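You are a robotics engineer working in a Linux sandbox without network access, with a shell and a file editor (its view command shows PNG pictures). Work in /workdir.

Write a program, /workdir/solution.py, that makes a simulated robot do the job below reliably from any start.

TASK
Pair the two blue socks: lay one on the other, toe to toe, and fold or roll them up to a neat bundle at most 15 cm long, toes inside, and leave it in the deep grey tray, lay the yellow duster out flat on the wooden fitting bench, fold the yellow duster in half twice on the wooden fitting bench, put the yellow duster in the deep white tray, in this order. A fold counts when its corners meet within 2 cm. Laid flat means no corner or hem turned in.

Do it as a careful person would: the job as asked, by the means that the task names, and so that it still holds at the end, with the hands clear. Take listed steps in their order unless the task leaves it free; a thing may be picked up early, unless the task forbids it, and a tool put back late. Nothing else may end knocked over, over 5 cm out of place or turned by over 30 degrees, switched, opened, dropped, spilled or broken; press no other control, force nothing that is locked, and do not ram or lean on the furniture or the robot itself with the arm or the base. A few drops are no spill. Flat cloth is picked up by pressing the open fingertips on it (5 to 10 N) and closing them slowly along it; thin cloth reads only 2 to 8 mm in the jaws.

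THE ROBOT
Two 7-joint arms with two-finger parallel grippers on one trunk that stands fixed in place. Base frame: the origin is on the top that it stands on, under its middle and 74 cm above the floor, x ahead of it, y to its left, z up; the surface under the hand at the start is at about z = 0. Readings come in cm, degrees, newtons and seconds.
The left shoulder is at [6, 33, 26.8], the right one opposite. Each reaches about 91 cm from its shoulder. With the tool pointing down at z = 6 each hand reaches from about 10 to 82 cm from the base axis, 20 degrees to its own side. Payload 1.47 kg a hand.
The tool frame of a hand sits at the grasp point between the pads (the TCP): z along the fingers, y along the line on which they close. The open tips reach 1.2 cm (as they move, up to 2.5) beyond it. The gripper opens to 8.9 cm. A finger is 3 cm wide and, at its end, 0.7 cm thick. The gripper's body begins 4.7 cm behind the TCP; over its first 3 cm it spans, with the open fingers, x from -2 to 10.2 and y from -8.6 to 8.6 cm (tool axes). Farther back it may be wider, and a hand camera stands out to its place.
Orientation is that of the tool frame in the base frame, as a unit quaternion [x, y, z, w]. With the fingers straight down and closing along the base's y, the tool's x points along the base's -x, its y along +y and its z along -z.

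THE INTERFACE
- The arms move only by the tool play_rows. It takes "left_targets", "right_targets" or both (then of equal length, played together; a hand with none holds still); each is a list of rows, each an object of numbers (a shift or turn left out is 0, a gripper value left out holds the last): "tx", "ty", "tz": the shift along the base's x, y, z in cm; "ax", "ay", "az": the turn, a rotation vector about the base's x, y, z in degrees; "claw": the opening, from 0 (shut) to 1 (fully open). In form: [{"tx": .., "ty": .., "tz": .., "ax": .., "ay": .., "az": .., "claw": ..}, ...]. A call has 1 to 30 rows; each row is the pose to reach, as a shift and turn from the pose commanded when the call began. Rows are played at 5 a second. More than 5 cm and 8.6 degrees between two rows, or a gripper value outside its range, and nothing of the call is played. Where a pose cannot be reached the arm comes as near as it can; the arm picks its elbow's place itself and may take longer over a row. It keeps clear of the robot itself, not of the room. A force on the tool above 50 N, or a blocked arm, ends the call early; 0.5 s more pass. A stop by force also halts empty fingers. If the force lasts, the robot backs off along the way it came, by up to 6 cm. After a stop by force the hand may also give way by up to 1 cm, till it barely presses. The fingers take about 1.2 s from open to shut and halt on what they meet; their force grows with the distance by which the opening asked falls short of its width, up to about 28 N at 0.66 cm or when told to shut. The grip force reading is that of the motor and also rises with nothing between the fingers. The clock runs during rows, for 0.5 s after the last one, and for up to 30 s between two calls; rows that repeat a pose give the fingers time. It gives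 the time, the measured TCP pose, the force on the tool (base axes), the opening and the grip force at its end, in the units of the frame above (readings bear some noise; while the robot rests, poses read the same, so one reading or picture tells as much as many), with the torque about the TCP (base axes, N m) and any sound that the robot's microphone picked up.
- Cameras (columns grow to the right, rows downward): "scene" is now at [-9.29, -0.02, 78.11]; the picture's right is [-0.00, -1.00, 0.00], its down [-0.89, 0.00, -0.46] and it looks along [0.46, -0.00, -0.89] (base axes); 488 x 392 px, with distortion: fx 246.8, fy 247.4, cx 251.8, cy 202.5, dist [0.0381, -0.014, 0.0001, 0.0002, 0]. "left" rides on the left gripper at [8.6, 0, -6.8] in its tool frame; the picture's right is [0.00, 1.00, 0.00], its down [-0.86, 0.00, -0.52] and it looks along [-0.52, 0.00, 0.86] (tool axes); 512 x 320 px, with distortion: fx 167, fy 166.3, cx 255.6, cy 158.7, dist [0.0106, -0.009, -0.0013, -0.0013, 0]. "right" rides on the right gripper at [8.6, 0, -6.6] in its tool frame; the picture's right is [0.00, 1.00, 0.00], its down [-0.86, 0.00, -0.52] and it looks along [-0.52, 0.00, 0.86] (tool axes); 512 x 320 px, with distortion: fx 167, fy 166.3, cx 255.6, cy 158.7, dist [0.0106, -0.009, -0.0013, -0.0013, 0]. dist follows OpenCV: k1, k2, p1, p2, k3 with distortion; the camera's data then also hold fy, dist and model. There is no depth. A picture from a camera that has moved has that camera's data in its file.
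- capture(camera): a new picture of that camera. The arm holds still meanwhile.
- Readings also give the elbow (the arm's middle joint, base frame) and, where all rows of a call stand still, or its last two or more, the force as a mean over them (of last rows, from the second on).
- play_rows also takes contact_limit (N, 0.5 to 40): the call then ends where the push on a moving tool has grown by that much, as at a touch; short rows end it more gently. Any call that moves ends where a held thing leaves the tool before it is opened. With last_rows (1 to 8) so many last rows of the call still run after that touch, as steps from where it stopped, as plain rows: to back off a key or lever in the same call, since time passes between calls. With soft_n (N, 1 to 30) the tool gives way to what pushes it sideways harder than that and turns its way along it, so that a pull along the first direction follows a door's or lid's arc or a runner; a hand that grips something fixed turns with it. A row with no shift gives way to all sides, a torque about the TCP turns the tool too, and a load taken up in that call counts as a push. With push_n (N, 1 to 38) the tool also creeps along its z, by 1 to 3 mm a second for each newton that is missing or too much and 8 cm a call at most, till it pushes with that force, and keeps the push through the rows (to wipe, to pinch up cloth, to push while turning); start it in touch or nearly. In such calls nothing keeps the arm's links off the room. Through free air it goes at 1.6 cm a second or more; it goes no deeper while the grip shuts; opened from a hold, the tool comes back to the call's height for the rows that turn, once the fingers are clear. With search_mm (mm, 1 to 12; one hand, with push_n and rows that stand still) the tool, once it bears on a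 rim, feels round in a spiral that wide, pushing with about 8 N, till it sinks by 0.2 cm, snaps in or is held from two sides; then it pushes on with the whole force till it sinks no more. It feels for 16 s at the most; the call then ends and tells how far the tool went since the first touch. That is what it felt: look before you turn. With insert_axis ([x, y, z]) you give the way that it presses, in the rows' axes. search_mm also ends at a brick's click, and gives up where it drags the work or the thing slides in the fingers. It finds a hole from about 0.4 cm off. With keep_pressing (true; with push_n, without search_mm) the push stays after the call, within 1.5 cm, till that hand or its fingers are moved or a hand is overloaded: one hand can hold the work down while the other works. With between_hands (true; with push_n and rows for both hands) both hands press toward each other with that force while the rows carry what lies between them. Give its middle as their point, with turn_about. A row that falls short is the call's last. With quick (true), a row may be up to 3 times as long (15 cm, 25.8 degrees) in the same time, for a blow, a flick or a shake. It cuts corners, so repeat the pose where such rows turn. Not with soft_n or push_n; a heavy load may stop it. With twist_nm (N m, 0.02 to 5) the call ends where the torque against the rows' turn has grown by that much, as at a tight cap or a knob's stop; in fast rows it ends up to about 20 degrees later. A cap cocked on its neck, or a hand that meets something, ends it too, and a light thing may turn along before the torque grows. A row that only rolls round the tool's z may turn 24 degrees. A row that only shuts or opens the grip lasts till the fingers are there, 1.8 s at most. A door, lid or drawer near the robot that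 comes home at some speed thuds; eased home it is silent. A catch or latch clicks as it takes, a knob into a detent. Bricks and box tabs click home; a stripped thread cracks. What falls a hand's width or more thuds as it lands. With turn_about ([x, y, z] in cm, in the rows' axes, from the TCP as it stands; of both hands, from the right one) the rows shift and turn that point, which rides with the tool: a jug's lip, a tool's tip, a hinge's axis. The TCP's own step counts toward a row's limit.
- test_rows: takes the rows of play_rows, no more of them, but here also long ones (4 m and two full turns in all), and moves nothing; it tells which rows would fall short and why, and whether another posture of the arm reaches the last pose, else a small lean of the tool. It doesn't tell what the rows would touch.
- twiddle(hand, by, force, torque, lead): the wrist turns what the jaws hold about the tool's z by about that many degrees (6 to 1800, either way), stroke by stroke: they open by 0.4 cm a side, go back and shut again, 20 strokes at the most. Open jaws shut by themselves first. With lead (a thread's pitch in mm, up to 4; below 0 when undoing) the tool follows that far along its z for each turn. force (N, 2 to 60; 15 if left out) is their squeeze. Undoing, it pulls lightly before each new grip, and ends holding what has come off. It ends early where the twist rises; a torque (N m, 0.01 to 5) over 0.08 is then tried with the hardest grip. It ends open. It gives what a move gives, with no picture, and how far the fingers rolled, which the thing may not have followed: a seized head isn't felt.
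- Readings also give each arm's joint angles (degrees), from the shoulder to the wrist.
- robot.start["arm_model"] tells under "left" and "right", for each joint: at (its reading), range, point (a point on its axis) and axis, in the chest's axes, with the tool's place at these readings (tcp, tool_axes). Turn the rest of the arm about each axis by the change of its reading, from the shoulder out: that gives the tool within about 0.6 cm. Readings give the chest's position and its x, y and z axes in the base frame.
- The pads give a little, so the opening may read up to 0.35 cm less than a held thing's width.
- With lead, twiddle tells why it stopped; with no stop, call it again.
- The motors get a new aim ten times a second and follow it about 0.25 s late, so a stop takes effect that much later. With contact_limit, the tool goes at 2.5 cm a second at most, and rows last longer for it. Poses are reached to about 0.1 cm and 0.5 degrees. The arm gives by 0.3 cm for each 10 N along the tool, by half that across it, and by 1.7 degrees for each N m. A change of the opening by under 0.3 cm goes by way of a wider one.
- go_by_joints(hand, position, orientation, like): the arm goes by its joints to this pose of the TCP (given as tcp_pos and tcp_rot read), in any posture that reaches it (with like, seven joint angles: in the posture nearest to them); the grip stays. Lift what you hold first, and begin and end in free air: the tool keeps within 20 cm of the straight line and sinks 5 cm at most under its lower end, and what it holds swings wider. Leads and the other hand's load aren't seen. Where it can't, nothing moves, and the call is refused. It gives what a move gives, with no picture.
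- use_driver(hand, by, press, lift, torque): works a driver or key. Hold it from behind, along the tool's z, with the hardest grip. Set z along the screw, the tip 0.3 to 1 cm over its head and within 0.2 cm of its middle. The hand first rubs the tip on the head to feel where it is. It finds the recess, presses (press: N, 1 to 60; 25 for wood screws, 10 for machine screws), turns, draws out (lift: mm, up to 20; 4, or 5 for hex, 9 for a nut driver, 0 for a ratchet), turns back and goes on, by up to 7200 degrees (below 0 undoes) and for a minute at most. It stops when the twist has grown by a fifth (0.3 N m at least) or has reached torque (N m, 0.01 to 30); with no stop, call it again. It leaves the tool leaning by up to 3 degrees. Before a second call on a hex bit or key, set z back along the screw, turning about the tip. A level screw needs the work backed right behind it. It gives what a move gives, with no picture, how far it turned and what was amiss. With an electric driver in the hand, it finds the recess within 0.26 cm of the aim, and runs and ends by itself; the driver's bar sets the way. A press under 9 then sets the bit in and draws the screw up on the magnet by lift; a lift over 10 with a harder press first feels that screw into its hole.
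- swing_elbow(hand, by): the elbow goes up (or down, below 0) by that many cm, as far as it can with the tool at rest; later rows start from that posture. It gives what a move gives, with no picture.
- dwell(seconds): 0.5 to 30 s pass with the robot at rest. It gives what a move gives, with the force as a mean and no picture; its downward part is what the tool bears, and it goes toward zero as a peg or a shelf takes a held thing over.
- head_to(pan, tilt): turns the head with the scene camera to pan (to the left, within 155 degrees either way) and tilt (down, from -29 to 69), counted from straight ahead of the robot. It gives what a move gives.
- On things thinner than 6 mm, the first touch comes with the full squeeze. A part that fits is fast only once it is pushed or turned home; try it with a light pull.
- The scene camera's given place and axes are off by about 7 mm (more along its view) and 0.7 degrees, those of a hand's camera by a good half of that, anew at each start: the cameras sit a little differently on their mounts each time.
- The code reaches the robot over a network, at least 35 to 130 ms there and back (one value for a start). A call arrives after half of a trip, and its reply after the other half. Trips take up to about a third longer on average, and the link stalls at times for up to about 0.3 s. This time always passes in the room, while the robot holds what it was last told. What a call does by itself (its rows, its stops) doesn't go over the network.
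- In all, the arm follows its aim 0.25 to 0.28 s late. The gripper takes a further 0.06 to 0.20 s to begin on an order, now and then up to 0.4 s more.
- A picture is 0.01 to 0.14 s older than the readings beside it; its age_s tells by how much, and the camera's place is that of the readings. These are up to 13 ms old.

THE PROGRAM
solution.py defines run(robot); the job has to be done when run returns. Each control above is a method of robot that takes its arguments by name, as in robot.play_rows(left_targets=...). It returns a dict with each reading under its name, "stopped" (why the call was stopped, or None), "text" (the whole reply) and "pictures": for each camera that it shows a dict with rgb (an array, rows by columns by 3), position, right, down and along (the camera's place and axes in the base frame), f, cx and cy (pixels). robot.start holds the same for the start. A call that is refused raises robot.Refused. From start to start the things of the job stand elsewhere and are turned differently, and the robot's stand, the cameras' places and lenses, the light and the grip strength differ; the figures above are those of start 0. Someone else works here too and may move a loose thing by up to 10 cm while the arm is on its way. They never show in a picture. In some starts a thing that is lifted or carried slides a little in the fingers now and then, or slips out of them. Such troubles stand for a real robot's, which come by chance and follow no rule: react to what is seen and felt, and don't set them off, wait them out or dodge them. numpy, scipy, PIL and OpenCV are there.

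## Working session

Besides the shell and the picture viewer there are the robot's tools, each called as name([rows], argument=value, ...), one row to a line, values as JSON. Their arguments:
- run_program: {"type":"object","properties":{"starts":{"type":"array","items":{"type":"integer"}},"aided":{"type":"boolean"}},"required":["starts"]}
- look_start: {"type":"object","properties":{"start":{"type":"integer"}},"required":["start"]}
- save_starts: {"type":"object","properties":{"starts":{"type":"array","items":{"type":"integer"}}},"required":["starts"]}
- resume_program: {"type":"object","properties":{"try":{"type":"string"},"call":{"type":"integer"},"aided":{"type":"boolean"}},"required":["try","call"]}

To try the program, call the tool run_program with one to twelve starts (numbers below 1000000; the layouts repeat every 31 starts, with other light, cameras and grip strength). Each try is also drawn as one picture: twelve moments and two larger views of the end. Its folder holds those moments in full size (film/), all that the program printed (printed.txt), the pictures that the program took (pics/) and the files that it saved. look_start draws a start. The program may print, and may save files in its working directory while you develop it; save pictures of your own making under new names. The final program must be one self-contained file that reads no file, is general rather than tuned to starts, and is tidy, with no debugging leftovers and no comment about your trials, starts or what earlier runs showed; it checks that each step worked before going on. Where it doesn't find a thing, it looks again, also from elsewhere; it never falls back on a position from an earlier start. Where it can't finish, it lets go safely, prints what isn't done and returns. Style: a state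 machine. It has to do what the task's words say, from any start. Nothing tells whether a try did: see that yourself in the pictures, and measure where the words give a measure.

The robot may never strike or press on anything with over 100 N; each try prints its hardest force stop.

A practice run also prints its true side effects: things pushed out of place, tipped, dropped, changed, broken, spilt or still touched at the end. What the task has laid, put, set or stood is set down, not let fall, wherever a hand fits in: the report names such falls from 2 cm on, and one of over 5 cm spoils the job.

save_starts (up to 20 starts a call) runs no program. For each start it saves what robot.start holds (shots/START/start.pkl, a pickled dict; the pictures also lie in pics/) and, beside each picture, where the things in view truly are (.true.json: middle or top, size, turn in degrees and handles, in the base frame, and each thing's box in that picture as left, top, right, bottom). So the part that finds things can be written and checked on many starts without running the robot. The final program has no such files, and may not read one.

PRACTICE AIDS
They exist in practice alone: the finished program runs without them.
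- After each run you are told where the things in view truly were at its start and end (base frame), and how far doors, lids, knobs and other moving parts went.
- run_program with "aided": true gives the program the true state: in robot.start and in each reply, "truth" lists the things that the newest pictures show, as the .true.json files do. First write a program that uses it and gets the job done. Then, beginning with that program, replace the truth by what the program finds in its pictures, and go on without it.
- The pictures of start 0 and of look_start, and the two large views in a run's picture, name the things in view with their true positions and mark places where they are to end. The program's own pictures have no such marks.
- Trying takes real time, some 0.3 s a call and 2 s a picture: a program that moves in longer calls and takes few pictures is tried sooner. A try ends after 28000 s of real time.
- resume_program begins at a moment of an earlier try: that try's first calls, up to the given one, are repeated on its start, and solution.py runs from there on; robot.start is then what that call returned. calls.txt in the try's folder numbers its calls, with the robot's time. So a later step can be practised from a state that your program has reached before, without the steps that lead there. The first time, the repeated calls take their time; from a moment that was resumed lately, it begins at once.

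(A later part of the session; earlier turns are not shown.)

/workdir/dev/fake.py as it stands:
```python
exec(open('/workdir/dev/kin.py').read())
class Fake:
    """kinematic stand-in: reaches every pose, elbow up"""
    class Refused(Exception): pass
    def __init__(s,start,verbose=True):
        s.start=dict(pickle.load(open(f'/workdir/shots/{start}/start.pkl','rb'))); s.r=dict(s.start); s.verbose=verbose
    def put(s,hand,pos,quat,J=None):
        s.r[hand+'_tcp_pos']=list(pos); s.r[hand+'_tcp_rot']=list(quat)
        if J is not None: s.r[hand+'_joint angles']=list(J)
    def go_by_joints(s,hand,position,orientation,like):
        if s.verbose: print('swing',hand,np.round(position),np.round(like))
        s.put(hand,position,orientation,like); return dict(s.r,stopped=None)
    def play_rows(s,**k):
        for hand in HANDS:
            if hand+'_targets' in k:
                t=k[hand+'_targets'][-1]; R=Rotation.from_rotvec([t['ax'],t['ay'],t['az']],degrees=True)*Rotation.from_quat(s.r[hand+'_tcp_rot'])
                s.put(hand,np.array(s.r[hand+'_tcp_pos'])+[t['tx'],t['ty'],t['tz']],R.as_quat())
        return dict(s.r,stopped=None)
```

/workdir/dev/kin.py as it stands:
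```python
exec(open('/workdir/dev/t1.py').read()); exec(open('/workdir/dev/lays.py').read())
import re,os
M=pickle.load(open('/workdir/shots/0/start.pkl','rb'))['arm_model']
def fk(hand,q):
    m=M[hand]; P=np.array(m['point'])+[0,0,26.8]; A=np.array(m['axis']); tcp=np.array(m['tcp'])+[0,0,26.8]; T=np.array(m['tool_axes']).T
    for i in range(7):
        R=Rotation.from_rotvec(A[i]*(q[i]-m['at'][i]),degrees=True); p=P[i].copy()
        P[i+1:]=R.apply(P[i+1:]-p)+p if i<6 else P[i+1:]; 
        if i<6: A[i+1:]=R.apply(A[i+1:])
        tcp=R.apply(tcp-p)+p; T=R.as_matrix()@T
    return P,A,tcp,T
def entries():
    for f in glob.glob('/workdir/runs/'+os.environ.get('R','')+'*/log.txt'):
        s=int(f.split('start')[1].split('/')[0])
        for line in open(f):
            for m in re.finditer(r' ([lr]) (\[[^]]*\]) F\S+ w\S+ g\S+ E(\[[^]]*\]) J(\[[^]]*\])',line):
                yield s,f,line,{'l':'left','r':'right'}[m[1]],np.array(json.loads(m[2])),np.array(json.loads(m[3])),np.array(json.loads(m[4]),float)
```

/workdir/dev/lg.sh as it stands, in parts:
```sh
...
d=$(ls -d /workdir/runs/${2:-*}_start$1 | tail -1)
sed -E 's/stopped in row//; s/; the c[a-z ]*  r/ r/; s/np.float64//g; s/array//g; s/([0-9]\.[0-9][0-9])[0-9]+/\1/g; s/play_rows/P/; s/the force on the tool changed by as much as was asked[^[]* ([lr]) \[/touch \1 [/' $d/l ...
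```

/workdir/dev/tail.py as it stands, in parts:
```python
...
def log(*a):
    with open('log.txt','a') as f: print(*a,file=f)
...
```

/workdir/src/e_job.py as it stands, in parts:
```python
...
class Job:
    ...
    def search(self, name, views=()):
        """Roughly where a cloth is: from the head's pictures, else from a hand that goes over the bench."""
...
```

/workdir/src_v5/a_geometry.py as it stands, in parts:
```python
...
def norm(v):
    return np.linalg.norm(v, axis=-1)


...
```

```bash
cd /workdir; cat > dev/t_f1r.py <<'E'
import glob,re,json,sys,numpy as np
np.set_printoptions(precision=1,suppress=True,linewidth=200,sign=' ')
def blocks(pat):
    for f in sorted(glob.glob(f'/workdir/runs/{pat}/log.txt')):
        L=open(f).read().split('\n')
        for i,l in enumerate(L):
            if l.startswith('== fold_in_half'):
                B=[]
                for k in L[i+1:]:
                    B.append(k)
                    if k.startswith('SEEN'): break
                yield f.split('/')[3],B
tcp=lambda l,h:np.array(json.loads(re.search(r' %s (\[[^]]*\]) F'%h,l)[1]))
cs=lambda l:np.array(json.loads(re.search(r'(\[\[.*\]\])',l)[1]))
R=[]
for pat in sys.argv[1:]:
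  for name,B in blocks(pat):
    if any(b.startswith('SETBACK') for b in B): continue
    T=[cs(b) for b in B if 'T yell' in b]; h=[i for i,b in enumerate(B) if b.startswith('HELD')]
    if len(T)<2 or not h: continue
    h=h[0]; a,b=T[0],T[-1]; W=list(map(float,B[h].split()[1:]))
    moved=np.argsort(-np.linalg.norm((b-a)[:,:2],axis=1)); m,s=moved[:2],moved[2:]; out=name[:3]+name[9:].rjust(4)
    v=(a[s].mean(0)-a[m].mean(0))[:2]; v/=np.linalg.norm(v); u=np.array([-v[1],v[0]]); skew=((b[m].sum(0)-b[s].sum(0))[:2]@u); u*=np.sign(skew); F=np.array([u,v]).T; o=[]
    for k,w in zip('lr',W):
        g=tcp(B[h-1],k); e=tcp([x for x in B[h:] if 'play_rows' in x][0],k)
        i=m[np.argmin(np.linalg.norm(a[m,:2]-g[:2],axis=1))]; j=s[np.argmin(np.linalg.norm(a[s,:2]-e[:2],axis=1))]
        G=(g[:2]-a[i,:2])@F; E=(e[:2]-a[j,:2])@F; sl=(b[j]-a[j])[:2]@F; err=(b[i]-b[j])[:2]@F; aim=np.array([E[0]-G[0],E[1]+G[1]]); res=err+sl-aim
        side=int(np.sign((a[i]-a[m].mean(0))[:2]@u)); R.append([side,w,*G,*E,*aim,*sl,*res,*err,b[i,2]]); o.append((side,f' |{k} w{w:.2f} G{G} aim{aim} sl{sl} res{res} err{err} z{b[i,2]}'))
    if '-q' not in sys.argv: print(out,*[x[1] for x in sorted(o)])
R=np.array(R); np.set_printoptions(precision=2)
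print('side w Gu Gv Eu Ev aimu aimv slu slv resu resv erru errv z')
for s in(-1,1): print(R[R[:,0]==s].mean(0),'\n',R[R[:,0]==s].std(0))
E
python dev/t_f1r.py '030*' '031*' | sed 's/  */ /g; s/\[ /[/g'
```

```text
030 372 |l w0.47 G[1.3 4.3] aim[0.8 -0.1] sl[-0. 0.3] res[0.4 2.3] err[1.2 1.9] z1.4 |r w0.79 G[-1.1 3.7] aim[1.3 -0.6] sl[-0. 0.3] res[0.2 1. ] err[1.5 -0. ] z0.8
030 373 |l w0.66 G[1. 3.8] aim[0.6 -0.6] sl[-0.2 0.1] res[0.1 -0.3] err[1. -0.9] z1.8 |r w0.69 G[-1. 3.9] aim[0.3 -0.5] sl[0.1 0.3] res[-0.1 -0.4] err[0.1 -1.2] z2.0
030 376 |r w1.08 G[1.2 3.9] aim[0.5 -0.7] sl[-0.1 0.2] res[0.1 0.5] err[0.6 -0.4] z1.9 |l w0.71 G[-1.2 3.7] aim[0.6 -0.9] sl[0. 0.1] res[-0. 0.6] err[0.5 -0.4] z1.8
030 379 |r w0.73 G[1. 3.6] aim[0.7 -1.2] sl[-0.2 -0.3] res[-0.1 0.5] err[0.8 -0.4] z1.6 |l w0.79 G[-1.1 3.9] aim[0.4 -1. ] sl[-0.1 0.2] res[-0.1 -0. ] err[0.4 -1.2] z1.5
030 380 |r w0.64 G[1.2 3.7] aim[0.5 -0.5] sl[-0.1 0.2] res[0.3 0.5] err[0.9 -0.2] z1.8 |l w0.67 G[-1.2 3.8] aim[1.2 -0.3] sl[0.3 0.5] res[-0.2 0.5] err[0.7 -0.2] z1.7
030 380 |l w0.78 G[1.3 3.8] aim[0.3 -0.8] sl[0. 0.2] res[0.2 -0. ] err[0.4 -1. ] z2.1 |r w0.77 G[-1.2 3.8] aim[1.2 -0.6] sl[-0. 0.3] res[-0.4 0. ] err[0.8 -0.9] z1.5
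030 381 |r w0.65 G[1.1 4.1] aim[0.8 -0.6] sl[-0.1 0. ] res[0.3 1. ] err[1.3 0.4] z1.3 |l w0.61 G[-1.4 3.8] aim[1.2 -1. ] sl[0. 0.1] res[-0. 0.3] err[1.1 -0.8] z1.8
030 383 |r w0.63 G[1.1 3.9] aim[0.5 -0.5] sl[0. 0.2] res[0.1 -0.1] err[0.6 -0.8] z2.2 |l w0.73 G[-1.2 3.8] aim[0.7 -0.5] sl[0. 0.2] res[-0.2 0.2] err[0.4 -0.5] z1.9
030 383 |r w0.60 G[0.9 4. ] aim[1.1 -0.3] sl[0. -0.2] res[0.1 0.2] err[1.2 0.1] z1.6 |l w0.50 G[-0.8 3.7] aim[0.5 -0.8] sl[0. 0.] res[0.3 -0.3] err[0.9 -1.1] z1.4
030 386 |r w0.52 G[1.2 3.9] aim[0.7 -0.4] sl[0. 0.3] res[-0.6 0.2] err[0.2 -0.5] z2.0 |l w0.84 G[-1.3 3.8] aim[0.8 0. ] sl[0.2 0.5] res[-0.6 0.6] err[0. 0.1] z1.7
030 387 |l w0.72 G[1.2 3.9] aim[0.2 -0.3] sl[-0.1 0.1] res[0. 0.3] err[0.4 -0.1] z1.9 |r w0.81 G[-1.6 3.7] aim[0.7 -0.9] sl[0.1 0.1] res[-0.1 0.6] err[0.5 -0.4] z1.6
030 387 |r w0.60 G[0.7 3.8] aim[1.2 -0.6] sl[0. 0.] res[0.1 0.6] err[1.3 0. ] z1.8 |l w0.72 G[-1.2 3.8] aim[0.9 -0.9] sl[0.1 0. ] res[0. 0.6] err[0.8 -0.3] z1.4
030 391 |r w0.69 G[-1.5 2.1] aim[3.2 -2.4] sl[-0.2 0.1] res[-2.9 1.4] err[0.5 -1.1] z3.1 |l w0.47 G[-0.8 4.2] aim[-0.4 -0.1] sl[0. -0.3] res[0. -0.2] err[-0.4 0. ] z2.0
030 392 |r w0.78 G[1.1 3.6] aim[0.7 -0.8] sl[-0.3 -0.4] res[0.1 1.4] err[1.2 0.9] z1.0 |l w0.69 G[-1.2 4. ] aim[0.9 -0.5] sl[-0.2 0.2] res[-0.3 0.2] err[0.7 -0.6] z2.3
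030 392 |r w1.15 G[0.8 4.2] aim[1. 0.] sl[0. 0.] res[-0.2 0.4] err[0.8 0.4] z1.8 |l w0.66 G[-1.3 4. ] aim[0.9 -0.5] sl[0.1 0.3] res[-0. 0.5] err[0.7 -0.3] z1.5
030 402 |r w0.69 G[0.8 3.7] aim[1.2 -0.9] sl[-0. -0.1] res[0.2 0.7] err[1.4 -0.1] z1.7 |l w0.73 G[-1. 3.8] aim[0.5 -0.6] sl[0. 0.2] res[-0.2 0.5] err[0.3 -0.3] z1.4
031 403 |l w0.46 G[1.3 4.1] aim[0.9 0.2] sl[-0.2 0.1] res[0.6 2.3] err[1.7 2.3] z1.2 |r w0.66 G[-1.1 3.9] aim[1.1 -0.2] sl[-0.1 0.5] res[0.1 0.6] err[1.3 -0.1] z1.1
031 404 |l w0.58 G[1. 3.9] aim[1.1 -0.5] sl[-0.1 0. ] res[-0. -0.2] err[1.2 -0.7] z2.2 |r w0.59 G[-1.3 3.8] aim[1.2 -0.5] sl[0.1 0.2] res[-0.1 -0.4] err[0.9 -1.1] z1.8
031 407 |r w0.60 G[1.5 3.6] aim[0.2 -0.8] sl[0. 0.1] res[0.8 -0.2] err[0.9 -1.1] z2.2 |l w0.63 G[-1.4 3.9] aim[1.2 -0.6] sl[0. 0.4] res[-0.5 0.4] err[0.7 -0.6] z1.6
031 410 |l w0.67 G[1.1 4. ] aim[1.2 0.1] sl[-0.1 -0. ] res[0.5 -0.2] err[1.7 -0.1] z1.6 |r w0.75 G[-1.3 3.5] aim[1.8 -0.6] sl[0.2 0.3] res[-0.3 -0.9] err[1.4 -1.9] z2.2
031 412 |r w0.76 G[0.7 3.8] aim[1.1 -0.3] sl[0.1 0.2] res[-0.2 1.1] err[0.8 0.6] z0.6 |l w0.71 G[-1.4 4.1] aim[1. 0.1] sl[0.2 0. ] res[-0.3 0.3] err[0.5 0.4] z1.8
031 414 |r w0.46 G[0.9 4.2] aim[1.1 -0.4] sl[-0.1 -0.1] res[-0.1 0.6] err[1.1 0.3] z1.6 |l w0.48 G[-1.4 3.9] aim[1.3 -0.3] sl[-0. 0.1] res[-0.3 0.4] err[1. 0.] z0.8
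031 417 |l w0.85 G[0.8 3.8] aim[1.2 -0.5] sl[0. 0.] res[-0.2 0.6] err[1. 0.1] z1.7 |r w1.14 G[-0.9 3.9] aim[1. -0.4] sl[-0. 0.4] res[0. 0.4] err[1. -0.4] z1.7
031 418 |r w1.01 G[1.6 4.3] aim[0.7 0.2] sl[-0.2 -0.1] res[0. 0.6] err[0.9 1. ] z1.4 |l w0.86 G[-1.1 4. ] aim[1.2 -0. ] sl[-0.1 0.5] res[-0.4 0.9] err[0.9 0.4] z0.7
031 422 |r w1.12 G[1. 4.2] aim[0.8 0.4] sl[0.1 0.2] res[-0.1 0.5] err[0.6 0.7] z1.6 |l w0.70 G[-1.2 4.1] aim[1.1 0.2] sl[0.1 0.3] res[-0.1 0.1] err[0.9 0. ] z1.6
031 423 |r w0.87 G[1.2 3.7] aim[0.6 -0.5] sl[-0.2 0. ] res[0.2 1. ] err[1. 0.6] z1.5 |l w0.65 G[-1.2 3.8] aim[0.9 -0.4] sl[0.3 -0. ] res[0. 0.5] err[0.6 0.1] z1.7
031 433 |r w0.47 G[1.2 4.2] aim[0.8 0. ] sl[-0. 0.1] res[0.8 1.8] err[1.6 1.7] z1.1 |l w0.49 G[-1.1 4. ] aim[1.2 -0.1] sl[-0. 0.2] res[-0. 0.4] err[1.2 0.1] z0.8
side w Gu Gv Eu Ev aimu aimv slu slv resu resv erru errv z
[-1. 0.71 1. 3.86 1.88 -4.33 0.88 -0.47 -0.07 0.04 0.02 0.65 0.97 0.13 1.69] 
 [0. 0.19 0.54 0.4 0.21 0.23 0.54 0.53 0.1 0.16 0.64 0.69 0.39 0.88 0.46]
[1. 0.7 -1.19 3.86 -0.27 -4.32 0.91 -0.46 0.04 0.22 -0.14 0.27 0.73 -0.41 1.56] 
 [0. 0.14 0.18 0.14 0.36 0.27 0.42 0.32 0.12 0.19 0.21 0.41 0.42 0.53 0.41]
```

```bash
cd /workdir; ls runs/031_start404/views | tr '\n' ' '; echo; cat dev/v_raw.py; cat dev/t1.py
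```

```text
007_left_inspect_duster0.pkl 010_left_drag_duster.pkl 019_left_inspect_duster0.pkl 023_left_spread_duster.pkl 024_right_spread_duster.pkl 039_right_inspect_duster0.pkl 043_left_spread_duster.pkl 044_right_spread_duster.pkl 058_right_inspect_duster0.pkl 062_left_fold_in_half.pkl 063_right_fold_in_half.pkl 076_left_inspect_duster1.pkl 083_left_drag.pkl 090_left_drag.pkl 097_left_drag.pkl 104_left_drag.pkl 107_left_inspect_duster1.pkl 110_left_fold_in_quarter.pkl 120_left_inspect_duster2.pkl 126_right_probe.pkl 139_right_probe.pkl 141_right_probe.pkl 154_right_probe.pkl 160_left_inspect_duster2.pkl 166_left_drag.pkl 172_left_drag.pkl 178_left_drag.pkl 181_left_inspect_duster2.pkl 184_left_xfer.pkl 189_left_xfer.pkl 192_left_xfer.pkl 194_left_xfer.pkl 196_left_xfer.pkl 198_left_xfer.pkl 202_left_xlook.pkl 210_left_xlook.pkl 213_left_probe.pkl 223_left_probe.pkl 225_left_probe.pkl 235_left_probe.pkl 238_left_xlook.pkl 
exec(open('/workdir/dev/t1.py').read())
import os
# v_raw.py cols start:pattern ...: raw pictures
cols=int(sys.argv[1]); ims=[]; sc=float(os.environ.get('S',0.75))
for a in sys.argv[2:]:
    s,p=a.split(':')
    for f in views(s,p if '*' in p else p+'*',os.environ.get('R','*')):
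        v=pv(f); im=cv2.resize(np.clip(v.rgb*float(os.environ.get('G',1)),0,255).astype(np.uint8),None,fx=sc,fy=sc,interpolation=cv2.INTER_AREA); text(im,f'{s} {os.path.basename(f)[:-4]}'); ims.append(im)
tile(ims,cols)
import sys,json,glob; 
src=''.join(open(f).read() for f in sorted(glob.glob('/workdir/src/[a-y]_*.py'))); exec(src)
np.set_printoptions(precision=2,suppress=True,linewidth=160)
def loadv(f):
    p=json.load(open(f[:-4]+'.json')); p['rgb']=cv2.imread(f)[:,:,::-1].copy(); return View(p)
def top(view,centre,half=20,z=0.3,cell=0.1):
    g=Grid(centre,half,cell); c,seen=view.from_above(g,z); im=np.clip(c-4,0,255).astype(np.uint8)[::-1,::-1].copy()
    im[~seen[::-1,::-1]]//=2
    n=im.shape[0]-1
    px=lambda p:(int(round(n-(p[1]-g.origin[1])/cell)),int(round(n-(p[0]-g.origin[0])/cell)))
    return im,px
def tile(ims,cols,out='/workdir/view/a.png'):
    h=max(i.shape[0] for i in ims); w=max(i.shape[1] for i in ims)
    ims=[np.pad(i,((0,h-i.shape[0]),(0,w-i.shape[1]),(0,0))) for i in ims]
    while len(ims)%cols: ims.append(np.zeros_like(ims[0]))
    cv2.imwrite(out,np.vstack([np.hstack(ims[i:i+cols]) for i in range(0,len(ims),cols)])[:,:,::-1])
def text(im,t,p=(3,12),c=(255,0,0)): cv2.putText(im,t,p,0,0.42,c,1,cv2.LINE_AA)
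def show_duster(v,around,half=21,cell=0.1):
    sh=cloth_in(v,is_yellow,around)
    if not sh: return top(v,around,half,cell=cell)[0]
    s=sh[0]; im,px=top(v,s.box.centre,half,cell=cell)
    for c in s.corners():
        cv2.circle(im,px(c.xy),2,(255,0,0),-1); text(im,f'{c.quality():.2f} {c.angle:.0f}',(px(c.xy)[0]-30,px(c.xy)[1]-5),(0,0,160))
    text(im,f'{s.area:.0f} {s.whole}'); return im
import pickle
def pv(f):
    d=pickle.load(open(f,'rb')); v=View.__new__(View); v.__dict__.update(d); v.rgb=v.rgb.astype(np.float32); v.blocked=np.unpackbits(d['blocked'])[:v.rgb.shape[0]*v.rgb.shape[1]].reshape(v.rgb.shape[:2])>0; return v
def views(start,pat,run='*'):
    d=sorted(glob.glob(f'/workdir/runs/{run}_start{start}'))[-1]; return sorted(glob.glob(f'{d}/views/{pat}.pkl'))
```

```bash
cd /workdir; R=031 S=1 python dev/v_raw.py 3 404:083 404:110 404:126 404:166 404:184 404:189 404:194 404:198 404:210
```

```text
(no output)
```

View /workdir/view/a.png

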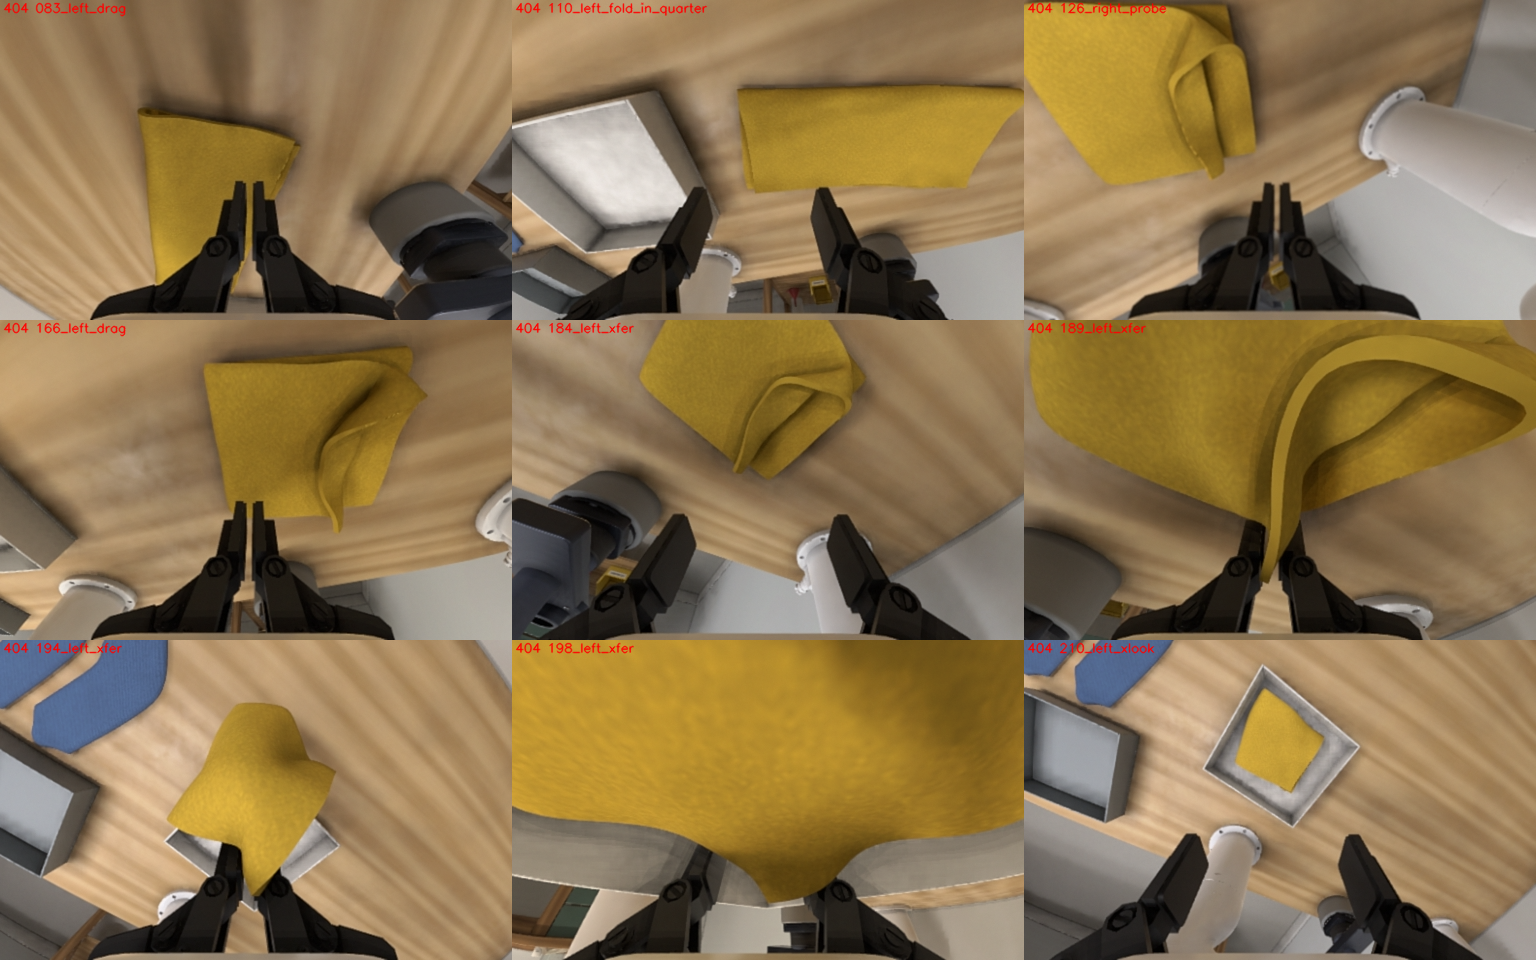

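```bash
cd /workdir; cat dev/t_block.py; cat dev/lays.py; cat dev/t_swivel.py; grep -c . dev/fake.py dev/t_dry.py; grep -aH -E "blocked" runs/0{26,27,28,29,30,31}*/log.txt | grep -v SETBACK | sed -E 's/.*runs\/|runs\///; s/\/log.txt//; s/stopped in row//; s/the arm was blocked[^[]* ([lr]) \[/ \1 [/; s/ F\[[^E]*E/ E/g; s/ M\[[^]]*\]//g' | cut -c1-230
```

```text
exec(open('/workdir/dev/kin.py').read())
rooms={l:layout(l) for l in range(31)}
for s,f,line,h,tcp,E,J in entries():
    if 'blocked' in line and f'({h} hand)' in line:
        R=rooms[s%31]; P,A,t,T=fk(h,J); n=R.wall_normals[0]; o=R.wall_offsets[0]; al=left_of(n)
        g=lambda p:'(%.0f,%.0f,%.1f)'%(o-p[:2]@n,(p[:2]-R.bench.centre)@al,p[2])
        pose=Pose.of_tool(tcp,Rotation.from_matrix(T),0.5)
        m=re.search(r'blocked \(([^)]*)',line)
        print(f.split('/')[3],h,m[1][:12] if m else '?',J.astype(int),'elbow',g(P[3]),'j5',g(P[4]),'wrist',g(P[5]),'model %.1f'%R.off_walls(Arm(h,pose)),'rw %.0f'%(R.wall_offsets[1]-P[3][:2]@R.wall_normals[1]))
def layout(s):
    th={}
    for k in [s]+[x for x in map(int,__import__('os').listdir('/workdir/shots')) if x%31==s and x!=s]:
      for c in('scene','left','right'):
        for t in json.load(open(f'/workdir/shots/{k}/pics/000_{c}.true.json'))['things']:
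            if 'bench' in t['name']: th['bench']=Box(np.array(t['top'][:2]),t['yaw'],np.array(t['size']))
            elif 'tray' in t['name']: th[t['name'].split()[1]]=Box(np.array(t.get('centre',t.get('top'))[:2]),t['yaw'],np.array([21.,20]) if 'white' in t['name'] else np.array([20.,19]))
            elif 'duster' in t['name']: th['duster']=t
    R=Room(th['bench']); R.trays={k:th[k] for k in('white','grey') if k in th}; R.duster=th['duster']; return R
def draw(R,cell=0.4):
    im=np.full((330,420,3),255,np.uint8); px=lambda p:np.round(np.stack([(100-p[...,1])/cell,(110-p[...,0])/cell],-1)).astype(np.int32)
    cv2.fillPoly(im,[px(R.bench.corners())],(235,215,180))
    for t in R.trays.values(): cv2.fillPoly(im,[px(t.corners())],(130,130,130))
    for f in(*SHOULDER.values(),np.zeros(2)): cv2.circle(im,tuple(px(f[:2])),int(6.5/cell),(0,0,0),-1)
    cv2.circle(im,tuple(px(np.array(R.duster['centre'][:2]))),int(9/cell),(230,190,0),1)
    return im,px
exec(open('/workdir/dev/kin.py').read())
def swivel(h,J):
    P,A,t,T=fk(h,J); a=direction(P[5]-P[0]); e=P[3]-P[0]; e=direction(e-a*(e@a)); up=direction(np.array([0,0,1.])-a*a[2]); lf=np.cross(up,a)
    return np.degrees(np.arctan2(e@lf,e@up))
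if __name__=='__main__':
  last={}; out=[]
  for s,f,line,h,tcp,E,J in entries():
    k=(f,h); w=swivel(h,J)
    if k in last and 'play_rows' in line and 'blocked' not in line:
        w0,t0,J0=last[k]
        if abs(w0)>12 and norm(tcp-t0)>6: out.append((f.split('/')[3],h[0],round(w0),round(w),int(line.split()[2]),(tcp-t0).round().astype(int).tolist(),J0[:5].astype(int).tolist(),J[:5].astype(int).tolist()))
    last[k]=(w,tcp,J)
  print(len(out))
  import random; random.seed(1)
  for o in sorted(random.sample(out,min(45,len(out))),key=lambda o:(o[1],o[2])): print(*o)
dev/fake.py:18
dev/t_dry.py:31
027_start24:[125] play_rows 17 r10 t232.2  8 (right hand):  l [52.24,11.69,20.76] E[15,29,55] J[26,8,-2,111,0,61,91] r [44.82,-10.79,19.8] E[14,-29,55] J[28,8,2,110,0,75,-46]
027_start24:[147] play_rows 15 r14 t273.6  10 (right hand):  l [59.7,18.14,25.25] E[18,29,54] J[18,16,-3,94,1,70,81] r [50.62,-4.41,24.64] E[18,-25,53] J[32,18,0,89,0,81,-32]
027_start3:[16] go_by_joints  r4 t28.3 stopped (right hand):  r [23.22,12.69,27.08] E[10,-25,55] J[53,8,12,100,9,79,-124]
027_start5:[164] play_rows 25 r23 t331.9  15 (right hand):  l [45.47,13.01,28.09] E[8,33,56] J[49,-7,-21,116,-3,71,94] r [41.22,-8.22,27.56] E[-1,-38,55] J[36,-26,-1,144,0,38,-48]
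028_start15:[45] play_rows 1 r2 t83.5  1 (left hand):  l [46.35,48.4,36.6] E[8,33,56] J[-14,-6,0,102,-12,88,107]
028_start2:[300] go_by_joints  r4 t635.4 stopped (right hand):  r [6.22,3.48,16.37] E[7,-29,56] J[102,-3,-15,130,5,69,-95]
028_start2:[324] go_by_joints  r6 t693.8 stopped (right hand):  r [10.24,3.28,11.29] E[7,-30,56] J[100,-4,-20,141,9,51,-76]
028_start2:[348] go_by_joints  r6 t750.6 stopped (right hand):  r [-25.16,-25.71,35.73] E[4,-30,56] J[102,-2,16,147,77,125,-104]
028_start24:[177] play_rows 22 r23 t385.3  22 (right hand):  l [36.89,34.57,32.4] E[-2,51,50] J[56,-48,-39,129,-27,91,-67] r [35.65,10.42,32.13] E[15,-20,52] J[55,23,1,70,0,100,150]
028_start24:[197] play_rows 13 r11 t439.2  10 (right hand):  l [42.76,36.24,28.08] E[0,33,56] J[-2,-21,-3,130,-1,72,82] r [35.55,11.21,27.56] E[13,-23,54] J[52,15,6,90,-2,80,-13]
028_start24:[217] play_rows 12 r14 t503.7  10 (right hand):  l [42.98,38.98,27.67] E[1,32,56] J[-9,-21,0,130,0,70,64] r [33.85,13.12,27.06] E[12,-23,54] J[58,12,1,95,0,73,-9]
028_start3:[126] play_rows 19 r19 t250.3  17 (right hand):  l [29.52,27.54,32.39] E[-5,51,48] J[54,-54,-24,138,-19,93,-40] r [33.64,8.33,32.13] E[15,-19,52] J[60,23,-6,70,2,106,131]
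028_start3:[189] play_rows 15 r12 t417.1  12 (right hand):  l [51.21,35.93,31.31] E[9,34,57] J[2,-5,-5,109,0,76,57] r [37.75,13.15,30.48] E[15,-22,53] J[51,19,6,80,-2,84,-2]
028_start5:[9] play_rows 9 r2 t11.2  3 (right hand):  r [31.86,1.56,32.6] E[23,-41,50] J[140,-43,-62,113,-40,88,-94]
028_start5:[18] play_rows 8 r3 t21.6  2 (right hand):  r [31.91,1.7,32.0] E[22,-41,50] J[136,-41,-61,115,-38,83,-96]
028_start5:[27] play_rows 7 r2 t32.0  3 (right hand):  r [31.69,2.12,30.72] E[21,-42,51] J[133,-40,-60,119,-38,78,-96]
028_start5:[36] play_rows 5 r2 t42.4  2 (right hand):  r [31.8,2.53,29.48] E[19,-42,52] J[129,-38,-58,124,-39,72,-97]
028_start5:[45] play_rows 5 r2 t52.9  3 (right hand):  r [31.84,3.14,26.95] E[18,-43,52] J[124,-36,-57,130,-41,61,-96]
028_start5:[149] go_by_joints  r2 t254.1 stopped (right hand):  r [44.78,-15.33,18.34] E[9,-32,57] J[21,-5,3,130,1,55,15]
028_start5:[267] go_by_joints  r3 t532.8 stopped (right hand):  r [46.22,-8.09,19.48] E[12,-30,56] J[32,3,0,120,-2,58,2]
028_start5:[288] go_by_joints  r3 t582.6 stopped (right hand):  r [44.29,-12.06,18.51] E[9,-31,56] J[32,-3,-4,128,1,56,1]
028_start5:[327] go_by_joints  r2 t666.4 stopped (right hand):  r [42.68,-16.79,18.1] E[6,-33,56] J[19,-9,5,135,1,55,-1]
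028_start5:[334] go_by_joints  r3 t677.9 stopped (right hand):  r [43.06,-16.5,18.12] E[7,-32,57] J[24,-8,1,134,0,55,0]
028_start5:[341] go_by_joints  r2 t689.4 stopped (right hand):  r [43.03,-16.47,18.17] E[7,-32,56] J[20,-9,4,135,1,54,-1]
028_start5:[344] go_by_joints  r1 t694.4 stopped (right hand):  r [42.68,-16.64,18.19] E[6,-33,57] J[20,-10,4,136,1,54,-1]
028_start5:[349] go_by_joints  r2 t702.1 stopped (right hand):  r [42.74,-16.78,18.11] E[7,-33,57] J[20,-9,4,135,1,55,-2]
028_start5:[356] go_by_joints  r3 t713.9 stopped (right hand):  r [42.93,-16.46,18.13] E[7,-32,57] J[19,-9,5,134,1,55,-2]
028_start5:[363] go_by_joints  r2 t725.4 stopped (right hand):  r [42.99,-16.53,18.14] E[7,-33,57] J[19,-9,5,134,1,55,-2]
028_start5:[370] go_by_joints  r2 t736.1 stopped (right hand):  r [43.0,-16.06,18.08] E[7,-32,56] J[23,-8,1,134,0,55,-1]
028_start8:[45] play_rows 1 r2 t74.4  1 (left hand):  l [46.38,48.54,36.61] E[8,34,57] J[-13,-6,-1,101,-12,89,107]
028_start8:[449] go_by_joints  r2 t893.3 stopped (right hand):  r [1.91,-7.42,20.18] E[9,-45,54] J[99,-33,-9,150,7,73,127]
029_start1:[157] play_rows 27 r15 t326.1  11 (right hand):  l [22.38,-8.16,32.42] E[5,31,56] J[49,-7,18,109,2,78,-1] r [32.33,-32.84,32.05] E[-12,-39,49] J[17,-49,-9,142,-11,82,79]
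029_start1:[158] play_rows 30 r14 t328.7  11 (right hand):  l [22.35,-8.07,28.15] E[5,31,56] J[49,-7,18,116,2,71,-1] r [32.37,-32.57,27.56] E[-12,-39,50] J[16,-50,-9,149,-11,75,79]
029_start30:[165] play_rows 1 r5 t314.5  1 (right hand):  l [20.5,-2.72,32.41] E[2,36,56] J[50,-19,15,120,5,79,-19] r [23.79,-28.54,32.37] E[-15,-39,47] J[16,-58,0,144,-1,96,98]
029_start30:[166] play_rows 30 r15 t317.3  12 (right hand):  l [20.5,-2.71,27.45] E[2,36,56] J[50,-18,16,127,5,71,-19] r [23.82,-28.51,27.3] E[-16,-39,46] J[15,-60,0,152,0,90,98]
030_start373:[50] play_rows 24 r9 t116.7  6 (right hand):  l [20.54,-8.58,32.37] E[4,31,56] J[37,-9,31,109,4,78,-1] r [30.41,-32.23,32.01] E[-12,-40,50] J[18,-50,-8,141,-9,86,79]
030_start373:[51] play_rows 30 r10 t118.8  8 (right hand):  l [20.51,-8.58,29.31] E[4,31,56] J[38,-9,31,114,5,73,-1] r [30.43,-32.06,28.9] E[-12,-39,50] J[17,-50,-8,146,-9,82,80]
030_start380:[132] play_rows 1 r3 t287.2  1 (right hand):  r [48.6,-13.94,36.38] E[13,-29,55] J[22,5,8,88,-11,95,127]
030_start402:[200] play_rows 30 r23 t396.3  26 (right hand):  r [31.54,-22.46,22.08] E[-2,-48,51] J[54,-44,-26,151,-18,71,-97]
030_start402:[238] play_rows 15 r17 t482.4  14 (right hand):  l [28.33,-6.54,32.42] E[6,31,57] J[47,-5,13,107,1,78,155] r [26.26,-26.4,31.01] E[-11,-43,49] J[29,-51,-5,142,-6,92,-59]
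030_start402:[239] play_rows 30 r9 t484.5  8 (right hand):  l [28.4,-6.52,29.55] E[7,30,56] J[47,-5,13,112,1,73,155] r [26.26,-26.23,27.93] E[-11,-43,49] J[29,-51,-5,147,-6,88,-58]
```

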